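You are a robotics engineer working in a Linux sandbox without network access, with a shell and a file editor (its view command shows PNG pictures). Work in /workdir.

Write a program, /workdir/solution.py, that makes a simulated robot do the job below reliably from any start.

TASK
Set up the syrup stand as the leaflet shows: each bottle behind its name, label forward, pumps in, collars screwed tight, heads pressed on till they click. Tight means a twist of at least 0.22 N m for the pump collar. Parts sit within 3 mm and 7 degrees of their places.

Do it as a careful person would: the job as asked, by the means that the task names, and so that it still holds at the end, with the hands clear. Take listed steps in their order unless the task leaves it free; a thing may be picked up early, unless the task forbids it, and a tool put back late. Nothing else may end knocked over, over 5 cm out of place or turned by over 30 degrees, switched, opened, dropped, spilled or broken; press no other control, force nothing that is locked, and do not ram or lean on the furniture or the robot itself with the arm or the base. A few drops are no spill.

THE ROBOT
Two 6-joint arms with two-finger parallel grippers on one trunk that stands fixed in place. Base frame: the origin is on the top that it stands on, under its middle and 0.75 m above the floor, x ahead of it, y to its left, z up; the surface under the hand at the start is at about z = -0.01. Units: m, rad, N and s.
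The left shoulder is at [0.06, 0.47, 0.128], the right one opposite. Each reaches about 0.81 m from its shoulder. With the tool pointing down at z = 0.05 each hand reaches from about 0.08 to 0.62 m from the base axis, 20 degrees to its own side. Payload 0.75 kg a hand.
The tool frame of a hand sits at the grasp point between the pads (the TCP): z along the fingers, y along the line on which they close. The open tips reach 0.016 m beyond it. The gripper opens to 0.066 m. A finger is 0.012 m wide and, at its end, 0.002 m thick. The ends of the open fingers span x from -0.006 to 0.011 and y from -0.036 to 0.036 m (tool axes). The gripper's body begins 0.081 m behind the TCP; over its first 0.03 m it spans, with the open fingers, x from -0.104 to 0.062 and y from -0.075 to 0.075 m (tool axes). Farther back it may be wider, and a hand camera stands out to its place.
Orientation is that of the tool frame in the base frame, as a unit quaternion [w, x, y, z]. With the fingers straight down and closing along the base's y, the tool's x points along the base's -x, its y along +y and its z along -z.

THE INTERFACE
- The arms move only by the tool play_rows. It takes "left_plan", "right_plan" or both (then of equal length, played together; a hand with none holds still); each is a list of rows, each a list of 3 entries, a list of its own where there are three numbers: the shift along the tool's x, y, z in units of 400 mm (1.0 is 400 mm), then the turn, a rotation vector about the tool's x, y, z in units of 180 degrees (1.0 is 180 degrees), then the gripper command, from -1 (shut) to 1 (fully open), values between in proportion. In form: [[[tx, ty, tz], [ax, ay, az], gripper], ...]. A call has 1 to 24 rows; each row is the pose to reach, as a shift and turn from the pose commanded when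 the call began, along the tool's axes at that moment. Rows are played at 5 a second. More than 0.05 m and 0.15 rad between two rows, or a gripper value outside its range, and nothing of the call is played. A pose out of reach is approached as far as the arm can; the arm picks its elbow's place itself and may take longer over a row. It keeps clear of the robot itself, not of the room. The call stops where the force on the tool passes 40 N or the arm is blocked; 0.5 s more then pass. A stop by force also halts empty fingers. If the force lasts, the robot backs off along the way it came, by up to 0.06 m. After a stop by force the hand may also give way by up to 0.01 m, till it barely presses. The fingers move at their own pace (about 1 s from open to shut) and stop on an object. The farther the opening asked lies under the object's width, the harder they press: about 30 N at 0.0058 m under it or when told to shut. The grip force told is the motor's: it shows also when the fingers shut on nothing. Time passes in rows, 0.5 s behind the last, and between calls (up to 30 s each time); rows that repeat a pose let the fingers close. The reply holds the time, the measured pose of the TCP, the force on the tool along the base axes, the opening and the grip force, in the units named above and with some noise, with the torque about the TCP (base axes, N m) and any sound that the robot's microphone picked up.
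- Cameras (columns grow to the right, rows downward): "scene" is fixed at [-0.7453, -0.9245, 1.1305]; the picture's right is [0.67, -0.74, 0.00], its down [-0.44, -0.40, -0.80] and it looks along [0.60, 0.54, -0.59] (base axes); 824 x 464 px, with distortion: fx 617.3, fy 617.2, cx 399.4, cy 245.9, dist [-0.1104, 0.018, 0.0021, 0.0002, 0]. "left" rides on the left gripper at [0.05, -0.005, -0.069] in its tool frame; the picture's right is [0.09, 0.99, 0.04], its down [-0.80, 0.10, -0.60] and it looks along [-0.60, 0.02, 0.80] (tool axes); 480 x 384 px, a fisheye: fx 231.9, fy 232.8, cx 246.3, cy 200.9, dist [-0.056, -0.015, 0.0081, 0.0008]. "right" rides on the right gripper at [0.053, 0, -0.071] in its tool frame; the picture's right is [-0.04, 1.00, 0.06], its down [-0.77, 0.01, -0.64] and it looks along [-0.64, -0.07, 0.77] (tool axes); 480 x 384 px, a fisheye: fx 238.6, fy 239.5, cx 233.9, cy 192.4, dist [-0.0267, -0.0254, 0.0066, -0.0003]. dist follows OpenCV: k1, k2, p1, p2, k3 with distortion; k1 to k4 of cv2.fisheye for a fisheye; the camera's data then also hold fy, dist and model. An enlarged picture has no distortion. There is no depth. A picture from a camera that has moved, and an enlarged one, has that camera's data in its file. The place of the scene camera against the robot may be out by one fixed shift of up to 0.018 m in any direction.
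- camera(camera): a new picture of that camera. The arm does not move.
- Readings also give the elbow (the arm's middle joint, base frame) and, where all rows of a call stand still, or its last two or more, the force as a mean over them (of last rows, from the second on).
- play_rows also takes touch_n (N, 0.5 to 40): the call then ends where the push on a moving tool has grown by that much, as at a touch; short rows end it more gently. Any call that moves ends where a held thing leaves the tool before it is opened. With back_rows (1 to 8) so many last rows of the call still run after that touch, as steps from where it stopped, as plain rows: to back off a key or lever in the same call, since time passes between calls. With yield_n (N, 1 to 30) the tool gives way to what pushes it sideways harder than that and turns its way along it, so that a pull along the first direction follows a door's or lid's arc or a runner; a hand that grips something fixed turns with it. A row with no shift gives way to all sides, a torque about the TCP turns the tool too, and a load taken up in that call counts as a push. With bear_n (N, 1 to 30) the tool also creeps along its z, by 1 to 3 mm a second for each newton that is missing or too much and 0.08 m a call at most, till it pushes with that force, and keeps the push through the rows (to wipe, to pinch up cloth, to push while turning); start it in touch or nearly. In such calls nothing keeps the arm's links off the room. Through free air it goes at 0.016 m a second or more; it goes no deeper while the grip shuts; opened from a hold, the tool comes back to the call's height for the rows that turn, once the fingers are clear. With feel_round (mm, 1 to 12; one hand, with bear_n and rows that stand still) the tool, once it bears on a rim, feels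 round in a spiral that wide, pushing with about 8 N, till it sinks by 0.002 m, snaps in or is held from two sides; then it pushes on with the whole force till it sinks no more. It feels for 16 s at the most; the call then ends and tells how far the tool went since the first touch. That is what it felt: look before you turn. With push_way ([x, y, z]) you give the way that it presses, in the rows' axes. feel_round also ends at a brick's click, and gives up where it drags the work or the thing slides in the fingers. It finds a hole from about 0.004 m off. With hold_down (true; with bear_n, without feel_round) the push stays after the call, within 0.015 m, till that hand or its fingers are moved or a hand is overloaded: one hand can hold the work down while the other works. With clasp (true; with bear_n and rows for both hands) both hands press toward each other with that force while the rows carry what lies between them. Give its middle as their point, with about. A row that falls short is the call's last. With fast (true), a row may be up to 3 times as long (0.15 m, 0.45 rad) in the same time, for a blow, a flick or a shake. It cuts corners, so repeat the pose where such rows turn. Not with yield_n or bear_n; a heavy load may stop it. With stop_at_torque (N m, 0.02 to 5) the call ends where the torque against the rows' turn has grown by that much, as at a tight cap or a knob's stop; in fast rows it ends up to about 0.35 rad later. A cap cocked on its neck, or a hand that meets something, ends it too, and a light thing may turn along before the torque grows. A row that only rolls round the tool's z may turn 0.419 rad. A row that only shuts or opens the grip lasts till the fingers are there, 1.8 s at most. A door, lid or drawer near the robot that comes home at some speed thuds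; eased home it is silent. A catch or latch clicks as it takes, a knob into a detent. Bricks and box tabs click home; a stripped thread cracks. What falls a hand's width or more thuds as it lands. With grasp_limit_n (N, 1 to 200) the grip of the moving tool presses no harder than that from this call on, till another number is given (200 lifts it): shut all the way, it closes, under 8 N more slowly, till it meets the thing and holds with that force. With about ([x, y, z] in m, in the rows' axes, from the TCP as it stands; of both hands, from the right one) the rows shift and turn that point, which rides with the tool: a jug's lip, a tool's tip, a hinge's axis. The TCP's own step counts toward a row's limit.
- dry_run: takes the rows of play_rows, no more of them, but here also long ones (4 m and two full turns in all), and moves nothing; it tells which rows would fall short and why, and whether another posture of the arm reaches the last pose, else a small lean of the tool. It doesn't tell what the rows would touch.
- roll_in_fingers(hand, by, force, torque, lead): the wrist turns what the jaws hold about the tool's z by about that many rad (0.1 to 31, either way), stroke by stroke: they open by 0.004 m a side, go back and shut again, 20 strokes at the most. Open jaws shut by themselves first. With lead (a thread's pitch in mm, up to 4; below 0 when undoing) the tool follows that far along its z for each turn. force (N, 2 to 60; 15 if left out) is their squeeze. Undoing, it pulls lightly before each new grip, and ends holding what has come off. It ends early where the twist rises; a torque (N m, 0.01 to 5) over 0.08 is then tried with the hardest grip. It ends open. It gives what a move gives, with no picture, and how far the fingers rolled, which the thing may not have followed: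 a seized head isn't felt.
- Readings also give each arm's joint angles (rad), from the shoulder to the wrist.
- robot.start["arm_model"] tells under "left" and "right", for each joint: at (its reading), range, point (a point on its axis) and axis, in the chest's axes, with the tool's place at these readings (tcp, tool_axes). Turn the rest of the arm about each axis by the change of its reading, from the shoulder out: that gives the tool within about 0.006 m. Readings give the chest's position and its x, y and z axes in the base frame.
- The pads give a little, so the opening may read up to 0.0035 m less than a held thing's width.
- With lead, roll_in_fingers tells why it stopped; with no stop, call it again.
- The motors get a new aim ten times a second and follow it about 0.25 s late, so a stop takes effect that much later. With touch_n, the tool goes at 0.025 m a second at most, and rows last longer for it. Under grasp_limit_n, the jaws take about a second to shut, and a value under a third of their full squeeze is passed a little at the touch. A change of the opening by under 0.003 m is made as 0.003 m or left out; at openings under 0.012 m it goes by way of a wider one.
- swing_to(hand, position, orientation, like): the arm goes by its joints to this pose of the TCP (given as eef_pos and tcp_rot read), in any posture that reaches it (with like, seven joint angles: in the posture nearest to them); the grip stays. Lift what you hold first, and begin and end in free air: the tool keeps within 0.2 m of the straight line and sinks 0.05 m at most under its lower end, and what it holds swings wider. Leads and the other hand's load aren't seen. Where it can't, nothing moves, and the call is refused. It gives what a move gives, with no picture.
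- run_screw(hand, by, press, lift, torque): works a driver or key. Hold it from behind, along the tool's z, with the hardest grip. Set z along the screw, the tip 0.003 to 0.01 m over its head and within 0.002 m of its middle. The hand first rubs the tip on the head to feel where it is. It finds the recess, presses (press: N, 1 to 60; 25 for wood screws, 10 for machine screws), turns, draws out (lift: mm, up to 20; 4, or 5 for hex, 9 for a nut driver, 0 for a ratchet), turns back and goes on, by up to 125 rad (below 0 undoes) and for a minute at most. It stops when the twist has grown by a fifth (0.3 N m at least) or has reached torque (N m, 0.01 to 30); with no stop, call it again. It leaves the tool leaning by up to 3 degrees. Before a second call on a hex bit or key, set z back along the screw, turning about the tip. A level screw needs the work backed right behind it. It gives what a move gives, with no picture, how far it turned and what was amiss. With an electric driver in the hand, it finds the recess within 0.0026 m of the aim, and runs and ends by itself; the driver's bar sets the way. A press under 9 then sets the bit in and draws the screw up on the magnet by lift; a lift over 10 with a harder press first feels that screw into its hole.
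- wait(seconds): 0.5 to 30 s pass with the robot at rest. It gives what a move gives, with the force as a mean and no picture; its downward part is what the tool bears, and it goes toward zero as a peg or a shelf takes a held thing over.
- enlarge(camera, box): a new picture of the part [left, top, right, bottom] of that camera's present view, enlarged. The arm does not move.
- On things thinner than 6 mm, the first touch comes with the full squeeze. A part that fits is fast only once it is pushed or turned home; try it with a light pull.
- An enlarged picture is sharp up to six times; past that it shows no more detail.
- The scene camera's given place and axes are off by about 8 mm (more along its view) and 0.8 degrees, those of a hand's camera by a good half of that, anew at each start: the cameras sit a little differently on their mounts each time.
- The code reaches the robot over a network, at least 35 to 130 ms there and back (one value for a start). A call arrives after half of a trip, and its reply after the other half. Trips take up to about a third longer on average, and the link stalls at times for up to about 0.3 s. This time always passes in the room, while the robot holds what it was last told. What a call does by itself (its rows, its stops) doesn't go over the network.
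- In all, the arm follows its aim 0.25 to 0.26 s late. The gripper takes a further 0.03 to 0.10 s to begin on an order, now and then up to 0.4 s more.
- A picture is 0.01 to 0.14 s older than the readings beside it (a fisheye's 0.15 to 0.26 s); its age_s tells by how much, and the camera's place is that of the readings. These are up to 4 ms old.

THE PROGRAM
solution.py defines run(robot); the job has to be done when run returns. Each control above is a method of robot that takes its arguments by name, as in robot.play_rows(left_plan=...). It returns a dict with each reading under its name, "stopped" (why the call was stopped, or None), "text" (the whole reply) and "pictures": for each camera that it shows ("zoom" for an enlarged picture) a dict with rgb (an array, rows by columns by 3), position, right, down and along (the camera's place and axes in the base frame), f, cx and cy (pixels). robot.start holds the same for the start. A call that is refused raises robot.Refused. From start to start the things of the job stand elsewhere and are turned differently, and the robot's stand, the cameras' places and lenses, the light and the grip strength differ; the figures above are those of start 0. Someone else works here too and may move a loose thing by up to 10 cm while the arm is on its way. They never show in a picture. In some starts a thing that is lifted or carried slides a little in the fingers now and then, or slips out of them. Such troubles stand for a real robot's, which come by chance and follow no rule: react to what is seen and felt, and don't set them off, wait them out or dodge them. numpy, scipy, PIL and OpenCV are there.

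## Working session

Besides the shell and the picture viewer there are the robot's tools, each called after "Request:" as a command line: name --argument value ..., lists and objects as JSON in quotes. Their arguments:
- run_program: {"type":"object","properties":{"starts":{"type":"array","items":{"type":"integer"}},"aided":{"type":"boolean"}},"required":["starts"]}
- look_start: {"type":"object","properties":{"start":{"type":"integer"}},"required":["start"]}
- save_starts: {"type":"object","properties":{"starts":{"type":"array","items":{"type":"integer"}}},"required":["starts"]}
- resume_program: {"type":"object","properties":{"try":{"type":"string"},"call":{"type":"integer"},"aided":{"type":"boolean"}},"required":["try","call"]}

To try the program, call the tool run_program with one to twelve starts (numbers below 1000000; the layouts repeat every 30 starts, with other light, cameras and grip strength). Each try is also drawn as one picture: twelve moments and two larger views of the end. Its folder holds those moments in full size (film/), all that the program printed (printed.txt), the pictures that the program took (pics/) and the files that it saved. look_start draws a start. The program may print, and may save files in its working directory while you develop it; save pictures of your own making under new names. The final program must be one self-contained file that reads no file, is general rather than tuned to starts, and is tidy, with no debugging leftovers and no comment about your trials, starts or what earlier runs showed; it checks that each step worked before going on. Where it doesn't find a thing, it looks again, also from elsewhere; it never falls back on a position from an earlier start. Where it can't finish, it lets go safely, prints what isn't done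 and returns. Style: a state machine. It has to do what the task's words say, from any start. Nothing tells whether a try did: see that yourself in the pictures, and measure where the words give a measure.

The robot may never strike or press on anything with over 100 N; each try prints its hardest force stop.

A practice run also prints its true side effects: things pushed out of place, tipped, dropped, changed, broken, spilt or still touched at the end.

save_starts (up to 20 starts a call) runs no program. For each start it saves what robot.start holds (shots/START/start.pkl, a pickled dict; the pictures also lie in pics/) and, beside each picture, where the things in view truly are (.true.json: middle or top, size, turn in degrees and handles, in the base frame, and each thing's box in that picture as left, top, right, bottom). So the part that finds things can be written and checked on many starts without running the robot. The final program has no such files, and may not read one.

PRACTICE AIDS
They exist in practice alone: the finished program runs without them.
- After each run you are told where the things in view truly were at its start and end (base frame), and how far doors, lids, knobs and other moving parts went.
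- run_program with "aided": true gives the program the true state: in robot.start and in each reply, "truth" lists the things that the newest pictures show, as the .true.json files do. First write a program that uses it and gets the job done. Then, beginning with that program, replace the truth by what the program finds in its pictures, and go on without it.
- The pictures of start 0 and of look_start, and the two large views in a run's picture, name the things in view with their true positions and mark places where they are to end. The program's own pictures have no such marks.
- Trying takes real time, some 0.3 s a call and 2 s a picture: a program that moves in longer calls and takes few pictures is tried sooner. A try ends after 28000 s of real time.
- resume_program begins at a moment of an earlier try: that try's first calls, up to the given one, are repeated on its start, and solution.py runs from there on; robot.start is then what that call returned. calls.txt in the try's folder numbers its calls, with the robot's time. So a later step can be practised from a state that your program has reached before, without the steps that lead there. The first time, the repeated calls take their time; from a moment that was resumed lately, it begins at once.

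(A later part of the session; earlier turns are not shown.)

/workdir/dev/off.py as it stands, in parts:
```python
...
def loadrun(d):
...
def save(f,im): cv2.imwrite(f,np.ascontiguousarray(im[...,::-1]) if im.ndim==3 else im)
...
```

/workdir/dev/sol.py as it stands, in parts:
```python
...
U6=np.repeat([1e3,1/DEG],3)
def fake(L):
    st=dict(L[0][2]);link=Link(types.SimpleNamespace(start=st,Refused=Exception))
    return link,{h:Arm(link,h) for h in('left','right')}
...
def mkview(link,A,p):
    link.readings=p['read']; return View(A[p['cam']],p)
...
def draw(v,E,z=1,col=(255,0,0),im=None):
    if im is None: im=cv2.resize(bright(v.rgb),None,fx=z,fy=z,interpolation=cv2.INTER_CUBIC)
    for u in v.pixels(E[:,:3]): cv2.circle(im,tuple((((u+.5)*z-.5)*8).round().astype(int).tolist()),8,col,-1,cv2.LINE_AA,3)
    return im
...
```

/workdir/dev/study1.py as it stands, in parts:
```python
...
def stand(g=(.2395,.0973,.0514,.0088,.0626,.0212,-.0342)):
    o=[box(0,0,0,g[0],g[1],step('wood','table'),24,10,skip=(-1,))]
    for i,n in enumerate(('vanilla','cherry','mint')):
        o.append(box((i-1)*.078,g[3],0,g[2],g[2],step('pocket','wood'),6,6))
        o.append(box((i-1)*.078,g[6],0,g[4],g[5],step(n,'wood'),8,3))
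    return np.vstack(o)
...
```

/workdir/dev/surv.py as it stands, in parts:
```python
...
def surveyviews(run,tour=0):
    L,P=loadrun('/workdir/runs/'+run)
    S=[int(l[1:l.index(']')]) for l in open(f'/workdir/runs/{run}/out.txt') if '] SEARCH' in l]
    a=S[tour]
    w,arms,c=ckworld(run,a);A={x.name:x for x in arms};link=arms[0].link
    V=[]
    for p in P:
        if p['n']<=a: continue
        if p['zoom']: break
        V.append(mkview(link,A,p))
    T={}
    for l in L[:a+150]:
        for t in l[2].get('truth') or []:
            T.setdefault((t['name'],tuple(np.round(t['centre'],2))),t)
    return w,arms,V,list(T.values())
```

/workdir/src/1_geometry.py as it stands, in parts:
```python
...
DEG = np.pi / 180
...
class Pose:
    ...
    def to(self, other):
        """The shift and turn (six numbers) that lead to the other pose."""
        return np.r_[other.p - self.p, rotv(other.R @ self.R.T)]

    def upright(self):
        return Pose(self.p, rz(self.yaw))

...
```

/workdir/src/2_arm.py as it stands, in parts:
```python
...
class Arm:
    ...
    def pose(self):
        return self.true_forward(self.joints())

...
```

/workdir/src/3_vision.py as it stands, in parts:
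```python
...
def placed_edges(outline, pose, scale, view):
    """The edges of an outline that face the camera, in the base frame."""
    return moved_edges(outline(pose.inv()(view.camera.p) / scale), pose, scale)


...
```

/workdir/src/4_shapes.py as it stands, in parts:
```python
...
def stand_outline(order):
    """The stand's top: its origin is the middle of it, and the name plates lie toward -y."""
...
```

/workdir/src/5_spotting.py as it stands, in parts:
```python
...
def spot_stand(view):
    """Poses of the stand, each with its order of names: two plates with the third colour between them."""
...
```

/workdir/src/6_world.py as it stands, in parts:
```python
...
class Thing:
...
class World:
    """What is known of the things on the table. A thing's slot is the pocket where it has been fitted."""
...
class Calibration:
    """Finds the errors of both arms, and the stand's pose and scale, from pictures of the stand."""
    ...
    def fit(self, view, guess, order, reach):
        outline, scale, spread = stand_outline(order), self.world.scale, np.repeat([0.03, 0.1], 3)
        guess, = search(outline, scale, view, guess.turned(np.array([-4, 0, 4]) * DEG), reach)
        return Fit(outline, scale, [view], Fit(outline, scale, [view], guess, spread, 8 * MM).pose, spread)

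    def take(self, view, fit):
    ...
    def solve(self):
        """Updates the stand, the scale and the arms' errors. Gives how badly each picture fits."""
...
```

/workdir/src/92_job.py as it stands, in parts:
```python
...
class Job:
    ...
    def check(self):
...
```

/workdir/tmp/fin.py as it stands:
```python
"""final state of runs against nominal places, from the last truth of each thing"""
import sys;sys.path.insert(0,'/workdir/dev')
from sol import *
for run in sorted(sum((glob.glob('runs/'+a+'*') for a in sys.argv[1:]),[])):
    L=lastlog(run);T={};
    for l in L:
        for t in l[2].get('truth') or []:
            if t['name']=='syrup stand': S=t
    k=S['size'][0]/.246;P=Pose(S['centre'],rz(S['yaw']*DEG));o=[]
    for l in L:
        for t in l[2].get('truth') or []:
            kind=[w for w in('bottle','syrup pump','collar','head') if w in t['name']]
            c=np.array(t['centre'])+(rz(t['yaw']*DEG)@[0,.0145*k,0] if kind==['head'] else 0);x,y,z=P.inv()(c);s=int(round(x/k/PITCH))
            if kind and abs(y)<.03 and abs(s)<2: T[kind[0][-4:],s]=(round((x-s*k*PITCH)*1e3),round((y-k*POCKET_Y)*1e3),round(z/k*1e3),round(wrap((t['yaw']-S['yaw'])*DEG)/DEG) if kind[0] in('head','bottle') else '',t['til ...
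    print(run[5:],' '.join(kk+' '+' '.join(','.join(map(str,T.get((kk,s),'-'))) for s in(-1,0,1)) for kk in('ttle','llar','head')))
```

```bash
cd /workdir; python3 tmp/fin.py 036; ./rng 036_start95 195 275 170; echo; ./rng 036_start96 262 290 170; echo; ./rng 036_start80 640 680 170; echo; ./rng 036_start85 0 200 170 | head -20
```

```text
036_start100 ttle -1,0,53,-1,0 0,0,53,-2,0 1,0,53,-2,0 llar -1,0,108,,0 0,0,108,,0 1,0,108,,0 head -1,0,153,0,0 -1,1,153,0,0 0,0,155,0,1
036_start102 ttle 0,-1,53,-1,0 0,0,53,-2,0 0,1,53,-2,0 llar 0,-1,108,,0 0,0,108,,0 0,1,108,,0 head -1,-1,154,0,1 -1,0,154,0,1 0,1,155,1,1
036_start103 ttle 0,0,52,-1,0 0,0,52,0,0 1,-1,52,-1,0 llar 0,0,109,,0 0,0,109,,0 1,-1,109,,0 head 0,0,155,1,0 -1,0,154,1,2 1,1,155,0,0
036_start104 ttle -1,-1,52,0,0 0,-1,52,-1,0 1,-1,52,-2,0 llar -1,-1,108,,0 0,-1,108,,0 1,-1,108,,0 head -1,0,154,0,0 0,-1,154,2,2 0,0,154,2,0
036_start106 ttle -1,0,53,0,0 0,-1,53,1,0 0,-1,53,0,0 llar -1,0,108,,0 0,-1,108,,0 0,-1,108,,0 head -1,0,154,-1,1 0,0,154,0,1 0,-1,154,0,1
036_start80 ttle 0,-1,53,0,0 1,0,53,-1,0 1,1,53,-2,0 llar 0,-1,108,,0 1,0,108,,0 1,1,108,,0 head -1,-1,154,1,1 0,1,155,1,2 2,2,154,1,1
036_start83 ttle 0,-1,53,-1,0 0,0,53,-1,0 1,0,53,-3,0 llar 0,-1,109,,0 0,0,109,,0 1,0,109,,0 head 0,-2,155,0,0 0,0,155,0,1 1,0,155,1,0
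036_start85 ttle -1,-1,52,-2,0 0,-1,52,-2,0 1,0,52,-2,0 llar -1,-1,108,,0 0,-1,108,,0 1,0,108,,0 head 0,-1,154,1,0 1,0,154,-3,1 2,0,154,1,1
036_start94 ttle -1,0,53,0,0 0,-1,53,-2,0 1,0,53,-1,0 llar -1,0,109,,0 0,-1,109,,0 1,0,109,,0 head -2,1,154,0,0 0,-1,154,1,2 2,0,154,1,1
036_start95 ttle 0,0,52,0,0 0,0,52,-1,0 1,1,52,-2,0 llar 0,0,109,,0 0,0,109,,0 1,1,108,,0 head 0,1,154,0,0 0,0,154,2,2 1,0,154,-2,2
036_start96 ttle -2,-1,52,1,0 0,-1,52,-1,0 0,-1,52,-1,0 llar -2,-1,109,,0 0,-1,109,,0 0,-1,109,,0 head -3,-1,154,2,2 0,-1,155,0,3 0,-2,154,0,2
036_start99 ttle -2,-1,53,0,0 -1,-1,53,-1,0 1,0,53,-2,0 llar -2,-1,108,,0 -1,-1,108,,0 1,0,108,,0 head -1,-1,154,-1,0 -1,0,155,0,2 2,0,154,0,0
[197] hold vanilla bottle .82 .82 d [.8 .4 -. . .1 -.1] gap .0485 25.6 at [380.9 275.2 15.6] 166.0 .4 ([.39, .274, .071], 166.0, 0, [.014, .128])
[197] PLACE 197 27 356.1
[201] hold vanilla bottle .55 .72 d [-.1 .1 3.8 -.1 .2 .1] gap .0485 25.9 at [317.5 12.2 36.2] -104.2 .7 ([.323, .01, .093], -105.0, 1, [.035, .15])
[202] measure stand False .63 31 d [.3 3.9 1. . -.1 .2] at [290.7 -59.5 28.7] -103.9 ([.295, -.065, .012], -105.0, 0, [-.003, .027])
[202] RECOVER 202 the stand is not where it was 29 364.8
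[208] measure stand True .97 249 d [-.7 .3 .6 -.1 -.1 .] at [289.6 -63.1 28.4] -104.1 ([.295, -.065, .012], -105.0, 0, [-.003, .027])
[208] PLACE 208 30 380.0
[213] hold vanilla bottle .76 .82 d [. . 2.9 . -.5 .1] gap .0485 26.1 at [317.6 10.2 41.7] -104.3 .8 ([.323, .008, .098], -105.0, 1, [.04, .156])
[214] measure stand True .91 31 d [-.1 -1.2 .3 .1 .1 .3] at [289.5 -64.2 28.6] -103.9 ([.295, -.065, .012], -105.0, 0, [-.003, .027])
[219] lower 3 left .0 [.3 .1 -. .5 .3 -.2] [1. -1. -1.] ([.321, .007, .078], -105.0, 1, [.02, .136])
[226] lower 7 left 10.2 [.2 .3 -10.2 .9 .6 -.3] [1. -2. 14.] ([.321, .008, .064], -104.0, 1, [.006, .121])
[229] CHECK 229 31 414.3
[230] measure vanilla bottle True .94 107 d [. .7 -.3 -.1 -.2 -.4] at [316.6 9.7 7.5] -104.0 ([.322, .008, .063], -104.0, 0, [.006, .12])
[230] ACCEPT vanilla bottle 0 [.1 .9 .3 -.1 -.1 -.1] ([.322, .008, .063], -104.0, 0, [.006, .12])
[230] TAKE 230 mint bottle None .26 left [-119. 15. .] -90
[233] measure mint bottle True .85 109 d [1.1 .3 2. -. .1 -.1] at [181.3 146.1 -1.2] -119.0 ([.188, .146, .054], -119.0, 0, [-.003, .111])
[239] hold mint bottle .9 .9 d [.2 .4 .1 -.1 .4 -.] gap .0485 26.2 at [182.2 146.2 16.] -119.7 .2 ([.189, .146, .071], -120.0, 0, [.014, .129])
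[239] PLACE 239 31 428.1
[242] hold FAILED mint bottle .0509 .41 ([.108, .092, .059], -101.0, 1, [.001, .116])
[246] lower 4 left 35.7 [-.8 5.3 -35.7 1.1 .1 -.3] [. . 15.] ([.109, .089, .055], -101.0, 2, [-.003, .113])
[249] TAKE 249 mint bottle 2 1.02 right [90. 15. -.] 76
[254] measure mint bottle False .29 38 d [-3. 7.1 1.2 .7 .1 -9.7] at [98.2 81.8 24.8] -99.8 ([.109, .091, .054], -101.0, 0, [-.003, .111])
[254] RECOVER 254 the mint bottle is not where it was 34 456.5
[258] measure mint bottle False .05 9 d [14.7 3.4 1. .4 -. -19.9] at [195.9 149.5 -.2] -138.9 ([.109, .091, .054], -101.0, 0, [-.003, .111])
[260] measure mint bottle False .01 1 d [-6.6 4.4 . .3 . 12.] at [174.7 150.5 -1.2] -107.0 ([.109, .091, .054], -101.0, 0, [-.003, .111])
[260] SEARCH 260 34 473.0
[264] measure mint bottle True .84 123 d [1.4 -1.4 -.4 -.3 -.2 -10.4] at [103.4 90.6 -2.5] -10.4 ([.109, .091, .054], -101.0, 0, [-.003, .111])
[264] label {2: -.02}
[266] measure mint bottle True .88 130 d [-1.2 -.8 -.3 . .3 .4] at [102.2 89.7 -2.8] -9.9 ([.109, .091, .054], -101.0, 0, [-.003, .111])
[266] label {1: .03}
[269] measure mint bottle True .84 124 d [. -. -. .1 -. -1.4] at [102.3 89.7 -2.8] -11.3 ([.109, .091, .054], -101.0, 0, [-.003, .111])
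[269] label {3: 1.22}
[269] TAKE 269 mint bottle 2 .81 right [79. 15. .] 76
[274] measure mint bottle True .77 99 d [-.4 .7 .6 .4 -.2 .7] at [101.8 90.4 -2.2] -100.6 ([.109, .091, .054], -101.0, 0, [-.003, .111])

[263] hold mint bottle .91 .91 d [.6 .2 -1.2 .1 -.2 .1] gap .0495 24.0 at [139. -.2 10.7] -.5 .4 ([.142, -.002, .068], .0, 0, [.01, .126])
[263] PLACE 263 32 486.8
[267] hold mint bottle .75 .81 d [-1.5 -.4 4.2 -.1 2.7 .] gap .0495 24.1 at [409.2 -92. 30.2] -83.1 3.0 ([.411, -.092, .088], -83.0, 1, [.029, .146])
[268] measure stand False .62 38 d [1.5 -6. . -.3 -.2 -.4] at [390.8 -17.8 22.4] -83.4 ([.392, -.011, .006], -83.0, 0, [-.009, .021])
[268] RECOVER 268 the stand is not where it was 35 495.5
[273] measure stand True .97 115 d [.2 1.2 .1 -.2 .2 .1] at [389.5 -10.7 22.5] -82.9 ([.392, -.011, .006], -83.0, 0, [-.009, .021])
[273] PLACE 273 35 508.3
[277] hold mint bottle .76 .82 d [2.2 .4 -.9 .2 -2.7 -.] gap .0495 24.0 at [405.6 -86.3 37.3] -83.0 2.6 ([.409, -.089, .095], -83.0, 2, [.036, .154])
[278] measure stand True .93 51 d [.3 .2 -.1 -.1 -.2 -.3] at [389.7 -10.5 22.4] -83.2 ([.392, -.011, .006], -83.0, 0, [-.009, .021])
[283] lower 3 left .7 [.8 .3 -.7 -.6 .6 .1] [-. . -1.] ([.409, -.088, .074], -83.0, 0, [.015, .132])

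[640] PRESS 640 56 1146.8
[640] CHECK 640 56 1146.8
[641] measure head True .95 71 d [.2 .1 .4 .7 1.9 .1] at [253. -37.1 154.4] -96.4 ([.244, -.034, .166], -96.0, 3, [.154, .178])
[641] ACCEPT head 1 [.2 .1 .4 .7 1.9 .1] ([.244, -.034, .166], -96.0, 3, [.154, .178])
[641] TAKE 641 head 2 .94 right [-158. 20. -.] -171
[646] measure head False .72 50 d [.3 -.9 -.5 -.2 -.3 -.3] at [183.5 -232.1 -8.7] -83.1 ([.174, -.231, .003], -83.0, 0, [-.008, .013])
[646] RECOVER 646 the head is not where it was 56 1160.7
[651] measure head True .88 71 d [1.6 3.2 -1.1 .2 .1 1.1] at [183.6 -230.8 -9.3] -82.9 ([.174, -.231, .003], -83.0, 0, [-.008, .013])
[651] TAKE 651 head 2 .75 right [-158. 20. -.] -171
[655] measure head False .74 51 d [.1 -1.3 .7 -.2 -.3 -.2] at [183.7 -232. -8.7] -83.0 ([.174, -.231, .003], -83.0, 0, [-.008, .013])
[655] RECOVER 655 the head is not where it was 57 1180.3
[660] measure head True .89 73 d [1.4 3.1 -.3 .2 .1 1.2] at [183.4 -230.9 -8.5] -82.8 ([.174, -.231, .003], -83.0, 0, [-.008, .013])
[660] TAKE 660 head 2 .71 right [-143. 10. -.] -156
[664] measure head False .73 54 d [-.2 -1.8 -1.2 -.2 -. -.5] at [183.2 -232.6 -9.7] -83.4 ([.174, -.231, .003], -83.0, 0, [-.008, .013])
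[664] RECOVER 664 the head is not where it was 58 1199.9
[667] measure head True .9 73 d [1.5 3. -1. .1 .2 1.2] at [183.5 -231. -9.3] -82.8 ([.174, -.231, .003], -83.0, 0, [-.008, .013])
[667] TAKE 667 head 2 .56 right [-143. 10. -.] -156
[671] measure head True .78 58 d [-.3 -2. -.4 -.2 -.2 -.5] at [183.2 -233. -9.7] -83.3 ([.174, -.231, .003], -83.0, 0, [-.008, .013])
[677] hold head 1.0 1.0 d [.6 .2 -1.4 .1 .6 .4] gap .0234 32.1 at [184.3 -233.3 9.5] -83.8 .4 ([.175, -.232, .021], -83.0, 0, [.011, .032])
[677] PLACE 677 58 1224.6
[680] measure pump True .86 84 d [-.3 -. 1.9 . . -.] at [244.2 -117.8 17.4] -35.6 ([.25, -.115, .09], 74.0, 0, [.016, .164])

[0] CALIBRATE 0 0 .0
[67] RECOVER 67 the left hand's pictures of the stand don't agree 7 145.6
[67] CALIBRATE 67 7 145.6
[133] SEARCH 133 17 290.8
[181] measure vanilla bottle True .76 105 d [4.1 -.8 -1.2 -.1 -.1 -43.8] at [358.1 169.2 -6.7] -43.8 ([.359, .169, .055], -44.0, 0, [-.005, .116])
[181] label {3: -.1}
[183] measure vanilla bottle True .76 100 d [.1 .1 1.1 -. -.1 -.3] at [358.2 169.2 -5.6] -44.1 ([.359, .169, .055], -44.0, 0, [-.005, .116])
[183] label {0: 1.72}
[185] measure cherry bottle True .85 142 d [-1. 1. -.4 -.3 -.2 -21.5] at [273. 183. -6.] -21.5 ([.274, .183, .055], -111.0, 0, [-.005, .116])
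[185] label {2: -.05, 3: 2.01}
[187] measure mint bottle True .77 109 d [3.5 -.3 -1.5 -.1 -.2 -24.1] at [389.5 283.7 -7.] -24.1 ([.39, .283, .055], -114.0, 0, [-.005, .116])
[187] label {3: 1.35}
[189] measure collar True .78 54 d [1.2 -.8 .7 .3 -. -.] at [121.2 117.2 -4.8] -.0 ([.122, .117, .003], -96.0, 0, [-.005, .012])
[192] measure collar True .8 55 d [1. .9 2.7 -.3 .1 -.] at [129. -1.1 -2.8] -.0 ([.13, -.001, .003], -127.0, 0, [-.005, .012])
[195] measure collar True .8 55 d [1.4 1.7 .8 .5 .2 .] at [203.4 57.7 -4.7] .0 ([.204, .057, .003], -124.0, 0, [-.005, .012])
[198] measure head True .86 70 d [-.8 2.3 .5 . .1 4.3] at [115.2 -103.7 -5.] -79.7 ([.102, -.107, .005], -80.0, 0, [-.005, .016])
[200] measure head True .86 66 d [.2 1.4 .2 . .2 4.9] at [58.2 -186.6 -5.4] -127.1 ([.048, -.178, .005], -127.0, 0, [-.005, .016])
```

```bash
cd /workdir && for r in runs/03[1-6]_*; do awk -v r=${r#runs/} '/TAKE/{t=1} t&&/measure/&&/False/{print r,$0}' $r/out.txt; done | grep -v "^034" | ./sq 150 | awk '{$2="";print}' | sort -k2,2 | head -90; cat tmp/v.py; python3 tmp/v.py 036_start80 646 664 651
```

```text
031_start30  measure collar False .0 0 d [6.9 7.7 . -.3 -.2 -.] at [324.6 181.4 -10.5] .0 ([.404, .136, -.002], -124.0, 0, [-.01, .006])
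031_start35  measure mint bottle False .47 26 d [.2 -2.1 -.8 -.1 -. -.4] at [181.1 145.2 -2.5] -119.3 ([.188, .146, .054], -119.0, 0, [-.003, .11
031_start35  measure mint bottle False .49 27 d [. -2.2 -.7 -.1 . .2] at [180.9 145.3 -2.1] -118.9 ([.188, .146, .054], -119.0, 0, [-.003, .111])
031_start35  measure mint bottle False .49 27 d [.1 -2.4 -1.2 -.1 -.1 -.1] at [181. 145.2 -2.4] -119.3 ([.188, .146, .054], -119.0, 0, [-.003, .1
031_start35  measure mint bottle False .51 28 d [-.2 -2. -1.7 -. . .3] at [181. 145. -2.5] -118.8 ([.188, .146, .054], -119.0, 0, [-.003, .111])
031_start35  measure mint bottle False .52 28 d [.8 -2.4 -1.1 -.2 -.1 .4] at [180.8 144.7 -2.3] -118.8 ([.188, .146, .054], -119.0, 0, [-.003, .1
031_start35  measure mint bottle False .52 29 d [-.2 -1.3 .1 -. .2 .8] at [180.8 145.9 -1.7] -118.4 ([.188, .146, .054], -119.0, 0, [-.003, .111]
031_start35  measure mint bottle False .53 29 d [.1 -2.7 -1.3 -.2 -. .4] at [181. 145.1 -2.6] -118.7 ([.188, .146, .054], -119.0, 0, [-.003, .111
031_start36  measure vanilla bottle False .01 1 d [-8.1 -8.9 -. -. -. 35.6] at [307.9 195.1 -8.7] 35.6 ([.441, .379, .016], 144.0, 90, [-.009, .0
031_start36  measure vanilla bottle False .02 1 d [-11.9 -4. -. -. . -16.] at [266.1 52. -8.7] -16.0 ([.441, .379, .016], 144.0, 90, [-.009, .04]
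031_start36  measure vanilla bottle False .04 3 d [5.7 -8.8 .1 . . -12.] at [273.7 37.2 -8.7] -12.0 ([.441, .379, .016], 144.0, 90, [-.009, .04])
031_start36  measure vanilla bottle False .05 3 d [1.3 2.2 -. -. . 21.] at [317.3 206.2 -8.7] 21.0 ([.441, .379, .016], 144.0, 90, [-.009, .04])
031_start36  measure vanilla bottle False .05 3 d [12.7 4.8 . . -. 8.] at [290.7 142.8 -8.7] 8.0 ([.441, .379, .016], 144.0, 90, [-.009, .04])
031_start36  measure vanilla bottle False .1 6 d [-13.8 -.4 .1 -. . -3.4] at [254.2 45.6 -8.6] -3.4 ([.441, .379, .016], 144.0, 90, [-.009, .04])
031_start36  measure vanilla bottle False .1 7 d [-. -4.3 -.1 -. -. 10.2] at [278. 51.7 -8.9] 10.2 ([.441, .379, .016], 144.0, 90, [-.009, .04])
031_start36  measure vanilla bottle False .1 7 d [-.1 -11.6 . . . 41.3] at [353.9 94.4 -8.7] 41.3 ([.441, .379, .016], 144.0, 90, [-.009, .04])
031_start36  measure vanilla bottle False .1 8 d [-.3 -6.6 2.3 -.2 -. 11.7] at [355.7 99.4 -6.5] 11.7 ([.441, .379, .016], 144.0, 90, [-.009, .04
031_start36  measure vanilla bottle False .12 9 d [-9. 3.1 .3 -. . -28.2] at [413. 355.1 -8.5] -28.2 ([.441, .379, .016], 144.0, 90, [-.009, .04]
031_start36  measure vanilla bottle False .15 11 d [-2.9 2.3 . . . -37.] at [411.1 354.3 -8.7] -37.0 ([.441, .379, .016], 144.0, 90, [-.009, .04]
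031_start36  measure vanilla bottle False .15 11 d [-9.3 -1.6 .2 . . -37.] at [412.7 354.4 -8.6] -37.0 ([.441, .379, .016], 144.0, 90, [-.009, .0
031_start36  measure vanilla bottle False .16 12 d [-11.1 1.2 -1.4 -.1 -. 42.4] at [266.9 139.2 -10.1] 42.4 ([.441, .379, .016], 144.0, 90, [-.00
031_start36  measure vanilla bottle False .17 9 d [13.7 3.3 -1.6 -. .1 -32.8] at [427.7 355.3 -10.3] -32.8 ([.441, .379, .016], 144.0, 90, [-.009
031_start36  measure vanilla bottle False .18 10 d [8.4 13.4 -1.4 -. . -43.1] at [430.4 365.4 -10.1] -43.1 ([.441, .379, .016], 144.0, 90, [-.009
031_start36  measure vanilla bottle False .18 13 d [-14.8 .9 1.2 -.2 .1 13.5] at [341.2 106.9 -7.6] 13.5 ([.441, .379, .016], 144.0, 90, [-.009,
031_start36  measure vanilla bottle False .19 13 d [-13.3 -1.4 .2 -.2 -. 13.9] at [340.7 104.6 -8.6] 13.9 ([.441, .379, .016], 144.0, 90, [-.009,
031_start36  measure vanilla bottle False .2 11 d [8.7 8.8 -.9 . .1 -40.9] at [430.7 364.8 -9.7] -40.9 ([.441, .379, .016], 144.0, 90, [-.009, .0
032_start34  measure pump False .48 39 d [-6.9 -7.3 -2.1 .2 -.1 -.] at [400.3 -78.8 17.6] 28.2 ([.407, -.072, .091], 18.0, 0, [.017, .164])
032_start34  measure pump False .49 44 d [-3.9 -9.6 -.7 -.6 -1.2 .] at [403.3 -80.3 18.6] 28.3 ([.407, -.072, .091], 18.0, 0, [.017, .164])
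032_start34  measure pump False .54 44 d [-7. -10.2 .7 -.5 .2 .] at [400.3 -81.5 20.5] 28.2 ([.407, -.072, .091], 18.0, 0, [.017, .164])
032_start35  measure head False .65 49 d [.3 -.1 -.1 .3 -.1 4.1] at [296.5 -66.5 153.8] -100.2 ([.289, -.065, .162], -104.0, 3, [.15, .174])
032_start35  measure pump False .47 44 d [-3.8 -7.3 1.7 .5 .1 -.] at [293.9 -74.5 23.5] -13.1 ([.303, -.068, .09], -92.0, 0, [.019, .162])
032_start35  measure pump False .57 56 d [-6.4 -11.6 1. -.9 -.1 .] at [290.8 -78.5 22.2] -13.4 ([.303, -.068, .09], -92.0, 0, [.019, .162])
032_start35  measure pump False .6 56 d [-.4 -8.6 -1.7 .6 -1.2 .] at [296.9 -75.6 19.8] -13.4 ([.303, -.068, .09], -92.0, 0, [.019, .162])
032_start38  measure pump False .41 39 d [-7. -5. -1.3 .8 -.2 -.] at [359.3 -28.4 22.2] 21.2 ([.374, -.024, .092], 25.0, 0, [.021, .164])
032_start38  measure pump False .46 43 d [-8.2 -3.4 -.9 1.3 -.2 -.] at [358.1 -27.4 23.1] 21.2 ([.374, -.024, .092], 25.0, 0, [.021, .164])
032_start38  measure pump False .49 48 d [-9. -6.8 -3.7 -.4 .3 .] at [357. -30.4 20.3] 21.3 ([.374, -.024, .092], 25.0, 0, [.021, .164])
032_start39  measure vanilla bottle False .26 44 d [-.5 -13.3 2.7 -.1 .1 35.8] at [375.5 32.7 -4.3] 35.8 ([.39, .004, .06], -94.0, 0, [.002, .118
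032_start39  measure vanilla bottle False .27 44 d [.6 .7 2.8 -. .3 4.2] at [324.6 26.7 -4.2] 4.2 ([.39, .004, .06], -94.0, 0, [.002, .118])
032_start39  measure vanilla bottle False .31 52 d [12. -6.4 2. -.2 -.3 14.4] at [370. 41.6 -5.] 14.4 ([.39, .004, .06], -94.0, 0, [.002, .118])
032_start39  measure vanilla bottle False .32 44 d [11.4 -6.1 -2.5 -.3 -.2 -13.8] at [333.4 -24.1 -9.5] -13.8 ([.39, .004, .06], -94.0, 0, [.002,
032_start39  measure vanilla bottle False .33 54 d [-1.8 -14. -.4 .3 .5 -21.7] at [356.2 34. -7.4] -21.7 ([.39, .004, .06], -94.0, 0, [.002, .118
032_start39  measure vanilla bottle False .35 34 d [11. -5.6 -4.1 -. .2 15.6] at [333. -23.6 -11.1] 15.6 ([.39, .004, .06], -94.0, 0, [.002, .118
032_start39  measure vanilla bottle False .35 58 d [1.1 -.7 1.8 .2 .3 -29.1] at [325.1 25.3 -5.2] -29.1 ([.39, .004, .06], -94.0, 0, [.002, .118]
032_start39  measure vanilla bottle False .36 59 d [-4.3 -12.3 -.3 . -.1 -3.8] at [371.7 33.7 -7.3] -3.8 ([.39, .004, .06], -94.0, 0, [.002, .118
032_start39  measure vanilla bottle False .54 66 d [-1.3 4.9 -4.1 2.2 .6 5.3] at [380.8 5.4 4.8] -88.6 ([.39, .004, .06], -94.0, 0, [.002, .118])
032_start42  measure collar False .0 0 d [11.1 -5.1 . .4 -.2 .] at [239.5 -218.2 -.9] .0 ([.224, -.126, .008], -103.0, 0, [.0, .016])
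032_start43  measure head False .0 0 d [2.6 -9.4 . -. .1 -8.] at [347.9 -109.5 -12.3] -68.2 ([.392, -.104, .001], -58.0, 0, [-.009, .011])
032_start43  measure head False .06 5 d [-.2 4.7 -.5 -. . 22.2] at [37.8 346.7 -10.1] -133.8 ([.385, .139, .157], -83.0, 1, [.146, .167])
032_start43  measure head False .17 13 d [-4.9 12.7 . . -. 24.6] at [33.1 354.7 -9.5] -131.4 ([.385, .139, .157], -83.0, 1, [.146, .167])
032_start43  measure head False .32 26 d [1.2 -3.3 -1. .1 . 11.6] at [393.3 137.5 145.8] -72.1 ([.385, .139, .156], -83.0, 2, [.145, .168])
032_start43  measure head False .55 42 d [.5 -.3 -1.7 -.1 -.1 3.6] at [392.6 140.5 145.1] -80.1 ([.385, .139, .156], -83.0, 2, [.145, .168])
032_start43  measure pump False .11 17 d [-4.5 -11.5 -1.2 . -.1 -.] at [307.9 -193. .1] 6.0 ([.308, -.208, .073], 107.0, 0, [.002, .145])
032_start43  measure pump False .16 24 d [4.3 -10.1 -.3 . -.1 .] at [419.8 -180.7 1.] 6.0 ([.308, -.208, .073], 107.0, 0, [.002, .145])
032_start43  measure pump False .17 25 d [-12.5 1.4 -1.6 -. -. -.] at [373.5 -222.6 -.3] 27.0 ([.308, -.208, .073], 107.0, 0, [.002, .145])
032_start43  measure pump False .2 31 d [3.4 -12.1 -1.9 -.2 -. -.] at [355.5 -192.5 -.6] 27.0 ([.308, -.208, .073], 107.0, 0, [.002, .145])
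032_start43  measure pump False .27 41 d [-.9 11.8 -1.2 -.1 .1 .] at [431.3 -188.7 .1] 27.0 ([.308, -.208, .073], 107.0, 0, [.002, .145])
032_start43  measure pump False .29 45 d [4.2 11.9 -2.2 -.1 .1 .] at [419.7 -158.7 -.9] 6.0 ([.308, -.208, .073], 107.0, 0, [.002, .145])
032_start43  measure pump False .29 45 d [5. 7.7 1.5 -.2 -.6 -.] at [264.8 -219.8 2.8] 27.0 ([.308, -.208, .073], 107.0, 0, [.002, .145])
032_start43  measure pump False .32 46 d [.9 -14.5 3.5 -.4 -.2 -.] at [433.1 -215. 4.8] 27.0 ([.308, -.208, .073], 107.0, 0, [.002, .145])
032_start43  measure pump False .32 47 d [-1.1 9.4 1.4 -. .1 .] at [362.9 -166.6 2.7] 6.0 ([.308, -.208, .073], 107.0, 0, [.002, .145])
032_start43  measure pump False .32 50 d [.4 -12.2 3.8 -.1 .2 .] at [312.9 -193.6 5.1] 6.0 ([.308, -.208, .073], 107.0, 0, [.002, .145])
032_start43  measure pump False .33 47 d [2.5 -12.1 -.4 -.1 .1 .] at [366.5 -188.1 .9] 6.0 ([.308, -.208, .073], 107.0, 0, [.002, .145])
032_start43  measure pump False .41 62 d [4. 3.7 2.5 -. -.1 -.] at [343.8 -243.8 3.8] 27.0 ([.308, -.208, .073], 107.0, 0, [.002, .145])
032_start43  measure pump False .42 62 d [5.5 -2.7 -1.7 .1 . .] at [391.5 -226.7 -.4] 27.0 ([.308, -.208, .073], 107.0, 0, [.002, .145])
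032_start43  measure pump False .49 72 d [-1.9 6.3 -.9 .5 -.1 -.] at [337.9 -241.2 .4] 27.0 ([.308, -.208, .073], 107.0, 0, [.002, .145])
033_start44  measure head False .0 0 d [-.9 4.3 . . . -4.] at [473.1 122.3 -9.1] -106.0 ([.399, .003, .164], -99.0, 4, [.151, .176])
033_start44  measure head False .0 0 d [-10.3 6.9 . . . -8.] at [463.7 124.9 -9.1] -110.0 ([.399, .003, .164], -99.0, 4, [.151, .176])
033_start44  measure head False .0 0 d [9.4 4.3 . . . -12.] at [439.4 128.3 -9.1] 78.0 ([.274, -.004, .001], 17.0, 0, [-.009, .012])
033_start44  measure head False .0 0 d [9.4 4.3 . . . -4.] at [439.4 128.3 -9.1] 86.0 ([.274, -.004, .001], 17.0, 0, [-.009, .012])
033_start44  measure head False .04 3 d [3.6 -11.7 .5 -. . 12.] at [77.6 -363.7 -8.6] 126.0 ([.23, -.149, .001], -91.0, 0, [-.009, .012])
033_start44  measure head False .05 4 d [-7.4 -3. .1 -. . -.] at [494.6 137. -9.] -54.0 ([.399, .003, .164], -99.0, 4, [.151, .176])
033_start44  measure head False .05 4 d [-9. 4. . . . 12.] at [493. 144. -9.] -42.0 ([.399, .003, .164], -99.0, 4, [.151, .176])
033_start44  measure head False .05 4 d [4.6 -11.1 .3 -. -. 16.1] at [78.6 -363.1 -8.7] 130.1 ([.23, -.149, .001], -91.0, 0, [-.009, .012])
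033_start44  measure head False .09 7 d [3.2 5.8 -.5 . -. 17.4] at [19.2 63.8 -9.5] -72.6 ([.274, -.004, .001], 17.0, 0, [-.009, .012])
033_start44  measure head False .1 8 d [7.8 9.4 -.2 . . -15.6] at [481.8 557.4 -9.3] -105.6 ([.399, .003, .164], -99.0, 4, [.151, .176])
033_start44  measure head False .11 8 d [-5.6 -1.9 .1 . -. -16.9] at [364.4 318.1 -8.9] -154.9 ([.274, -.004, .001], 17.0, 0, [-.009, .012])
033_start44  measure head False .11 8 d [4.6 -13.5 -.9 .1 -. 13.4] at [120.6 -361.5 -9.9] -82.6 ([.23, -.149, .001], -91.0, 0, [-.009, .012])
033_start44  measure head False .11 9 d [6.6 -14.1 -1.1 . -. 6.] at [122.6 -362.1 -10.1] -90.0 ([.23, -.149, .001], -91.0, 0, [-.009, .012])
033_start44  measure head False .12 10 d [10.8 2.3 -.8 . -. 9.5] at [26.8 60.3 -9.8] -80.5 ([.274, -.004, .001], 17.0, 0, [-.009, .012])
033_start44  measure head False .12 9 d [8.5 8. -.8 . . -18.7] at [482.5 556. -9.9] -108.7 ([.399, .003, .164], -99.0, 4, [.151, .176])
033_start44  measure head False .13 11 d [4.8 1.5 .4 -. . 9.] at [422.8 -306.5 -8.6] 21.0 ([.23, -.149, .001], -91.0, 0, [-.009, .012])
033_start44  measure head False .13 4 d [-.1 -2.8 . -. . -3.6] at [447.9 -20.8 -9.] 170.4 ([.274, -.004, .001], 17.0, 0, [-.009, .012])
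033_start44  measure head False .15 12 d [6.2 -3.6 1.2 . . 9.1] at [376.2 316.4 -7.9] -128.9 ([.274, -.004, .001], 17.0, 0, [-.009, .012])
033_start44  measure head False .19 15 d [-9.3 12.3 .6 . -. 4.7] at [152.7 358.3 -8.4] -91.3 ([.274, -.004, .001], 17.0, 0, [-.009, .012])
033_start44  measure head False .2 17 d [8.8 -4.5 -2.6 -. . 14.2] at [528.8 117.5 -11.6] -15.8 ([.399, .003, .164], -99.0, 4, [.151, .176])
033_start44  measure head False .21 16 d [.2 11.7 -3.9 .1 .1 -5.7] at [344.2 441.7 -12.9] 156.3 ([.274, -.004, .001], 17.0, 0, [-.009, .012])
033_start44  measure head False .22 17 d [-.6 11.6 1.6 . -. -4.2] at [343.4 441.6 -7.4] 157.8 ([.274, -.004, .001], 17.0, 0, [-.009, .012])
033_start44  measure head False .22 17 d [-2.6 -12.3 -1.5 -. -. 5.1] at [329.4 -128.3 -10.5] -6.9 ([.23, -.149, .001], -91.0, 0, [-.009, .012])
033_start44  measure head False .23 18 d [-11.9 22.2 .4 -. . 6.2] at [150.1 368.2 -8.7] -89.8 ([.274, -.004, .001], 17.0, 0, [-.009, .012])
033_start44  measure head False .23 18 d [-2.3 10.8 2.6 -.1 -.1 -15.3] at [325.7 -183.2 -6.4] 170.7 ([.23, -.149, .001], -91.0, 0, [-.009, .012])
"""v.py RUN n n ... : montage of zoom views"""
import sys;sys.path.insert(0,'/workdir/dev')
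from sol import *
ims=[]
for a in sys.argv[1:]:
    if not a.isdigit(): V,c=runviews('runs/'+a);continue
    v=V[int(a)];im=cv2.resize(bright(v.rgb),(360,360),interpolation=cv2.INTER_AREA);cv2.putText(im,a,(4,16),0,.55,(255,255,0),2);ims.append(im)
while len(ims)>4 and len(ims)%4: ims.append(0*ims[0])
cv2.imwrite('tmp/a.png',np.vstack([np.hstack(ims[i:i+4]) for i in range(0,len(ims),4)])[...,::-1])
```

View /workdir/tmp/a.png

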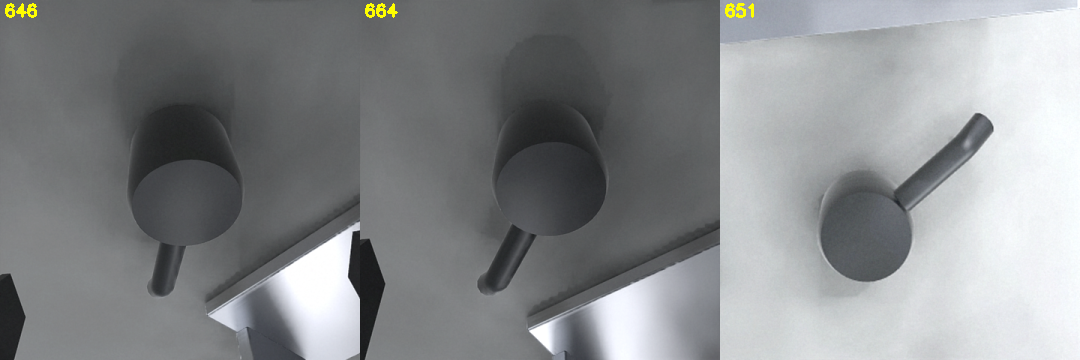

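```bash
cd /workdir && cat > tmp/k1.py <<'EOF'
import sys,os; sys.path.insert(0,'dev')
from sol import *
from multiprocessing import Pool
cv2.setNumThreads(1)
def one(run):
    L,P=loadrun('runs/'+run);link,A=fake(L);w=World();C=Calibration(w,list(A.values()));o=run
    end=next(int(l[1:l.index(']')]) for l in open(f'runs/{run}/out.txt') if 'SEARCH' in l or 'RECOVER' in l);k=0
    for p in P:
        if p['n']>end: break
        v=mkview(link,A,p)
        if not p['zoom']:
            k=0;o+=' |'
            for g,order in spot_stand(v):
                f=C.fit(v,g,order,.012)
                if C.take(v,f):
                    if not w.stand: w.stand,w.order=Thing('stand',f.pose.upright()),order
                    C.solve();break
            else: o+=' none'
        else:
            f=C.fit(v,w.stand.pose,w.order,.03);ok=C.take(v,f)
            if ok and k<5: C.solve()
            k+=1
            o+='.' if ok else f' {p["n"]}:{f.match:.2f}/{f.support}'
    m=C.solve()
    return o+f' misfit med {np.median(m):.1f} top {np.sort(m)[-3:].round()}'
with Pool(2) as p: print('\n'.join(p.map(one,[r for r in sorted(os.listdir('runs')) if r.startswith(tuple(sys.argv[1:]))])))
EOF
python3 tmp/k1.py 035 036
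```

```text
035_start56 |............ |............ misfit med 2.4 top [6. 6. 7.]
035_start57 |............ |............ misfit med 2.2 top [5. 6. 7.]
035_start58 |............ |............ misfit med 2.0 top [ 6.  6. 11.]
035_start59 |............ |............ misfit med 3.0 top [5. 6. 6.]
035_start60 |............ |............ misfit med 1.9 top [4. 5. 6.]
035_start61 |............ |............ misfit med 2.3 top [ 6.  7. 11.]
035_start62 |............ |............ misfit med 3.0 top [ 5.  7. 12.]
035_start63 |............ |............ misfit med 2.7 top [ 5.  8. 13.]
035_start65 |............ |............ misfit med 2.6 top [6. 8. 9.]
035_start67 |............ |............ misfit med 2.4 top [5. 6. 7.]
035_start68 |............ |............ misfit med 2.9 top [5. 8. 9.]
035_start71 |............ |............ misfit med 2.9 top [5. 6. 8.]
036_start100 |............ |............ misfit med 2.5 top [5. 6. 7.]
036_start102 |............ |............ misfit med 2.7 top [6. 7. 8.]
036_start103 |............ |............ misfit med 2.8 top [6. 6. 7.]
036_start104 |............ |............ misfit med 3.1 top [ 6.  6. 13.]
036_start106 |............ |............ misfit med 3.1 top [6. 6. 8.]
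036_start80 |............ |............ misfit med 2.9 top [5. 5. 5.]
036_start83 |............ |............ misfit med 3.0 top [4. 4. 5.]
036_start85 | 8:0.44/129 10:0.56/164 12:0.20/58 15:0.12/35 17:0.47/151. 21:0.66/200. 26:0.46/135 28:0.60/177. 32:0.75/220 |............ misfit med 2.8 top [ 5.  6. 55.]
036_start94 |............ |............ misfit med 2.3 top [ 7.  7. 11.]
036_start95 |............ |............ misfit med 2.7 top [ 6.  7. 10.]
036_start96 |............ |............ misfit med 2.4 top [ 6.  7. 10.]
036_start99 |............ |............ misfit med 2.9 top [6. 6. 7.]
```

```bash
cd /workdir && cat > tmp/k2.py <<'EOF'
import sys,os; sys.path.insert(0,'dev')
from sol import *
run='036_start85'
L,P=loadrun('runs/'+run);link,A=fake(L);w=World();C=Calibration(w,list(A.values()));ims=[]
for p in P[:8]:
    v=mkview(link,A,p)
    if not p['zoom']:
        for g,order in spot_stand(v):
            f=C.fit(v,g,order,.012);print(g.p,g.yaw/DEG,f.match,f.support,f.pose.p,f.pose.yaw/DEG,f.pose.tilt/DEG)
            if C.take(v,f):
                w.stand,w.order=Thing('stand',f.pose.upright()),order;print(C.solve());break
    else:
        g=w.stand.pose;f=C.fit(v,w.stand.pose,w.order,.03);ok=C.take(v,f);print(f.match,f.support,g.to(f.pose)*U6)
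        if ok: print(C.solve())
    print('  ',w.stand.pose.p,w.scale,A['left'].errors[:6]/DEG)
    im=draw(v,placed_edges(stand_outline(w.order),g,w.scale,v),col=(0,0,255));ims.append(cv2.resize(draw(v,placed_edges(stand_outline(w.order),f.pose,w.scale,v),im=im),(400,400)))
save('tmp/a.png',np.vstack([np.hstack(ims[:4]),np.hstack(ims[4:])]))
C=pickle.load(open('runs/'+run+'/check.pkl','rb'));c=C[max(C)];print(c['scale'],c['arms'][0]['errors'][:6]/DEG,c['arms'][0]['errors'][6:9]*1e3,c['things'][0][1][0])
EOF
python3 tmp/k2.py
```

```text
[ 0.29 -0.06  0.03] -94.01966026456462 0.7762711864406779 229 [ 0.29 -0.05  0.04] -93.65845317712125 7.771874261068428
[0.32]
   [ 0.29 -0.12  0.03] 1.0486690630617814 [ 0.01  1.11  0.45 -3.77 -8.38 -0.67]
0.43728813559322033 129 [ -4.23 -15.82  13.03   2.02   2.59   2.6 ]
   [ 0.29 -0.12  0.03] 1.0486690630617814 [ 0.01  1.11  0.45 -3.77 -8.38 -0.67]
0.5559322033898305 164 [ -2.83 -15.88  10.58   1.32   1.53  -1.29]
   [ 0.29 -0.12  0.03] 1.0486690630617814 [ 0.01  1.11  0.45 -3.77 -8.38 -0.67]
0.19661016949152543 58 [-16.53   6.3    3.35   0.26   0.04  -4.4 ]
   [ 0.29 -0.12  0.03] 1.0486690630617814 [ 0.01  1.11  0.45 -3.77 -8.38 -0.67]
0.11864406779661017 35 [ -7.31  -4.58 -11.83  -2.38  -2.33  -4.06]
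   [ 0.29 -0.12  0.03] 1.0486690630617814 [ 0.01  1.11  0.45 -3.77 -8.38 -0.67]
0.47335423197492166 151 [11.49 -1.75  9.24  2.53  3.3  -0.31]
   [ 0.29 -0.12  0.03] 1.0486690630617814 [ 0.01  1.11  0.45 -3.77 -8.38 -0.67]
0.9839228295819936 306 [-24.92  -3.63 -13.15  -8.09   4.06  -4.38]
[6.22 0.75]
   [ 0.28 -0.1   0.03] 1.0622527854202868 [-0.66  1.22 -1.06 -1.52 -5.2   8.27]
0.9871382636655949 307 [23.71 -1.33  1.98 -3.46 -2.45  1.55]
[10.42  6.76  1.52]
   [ 0.28 -0.09  0.03] 1.050042806807738 [-1.6  -0.85  0.87 -0.36 -3.15  3.34]
1.0464782346189472 [ 0.03 -0.28  0.58  0.04 -0.06  3.47] [-6.27  1.62  4.06] [ 0.29 -0.06  0.03]
```

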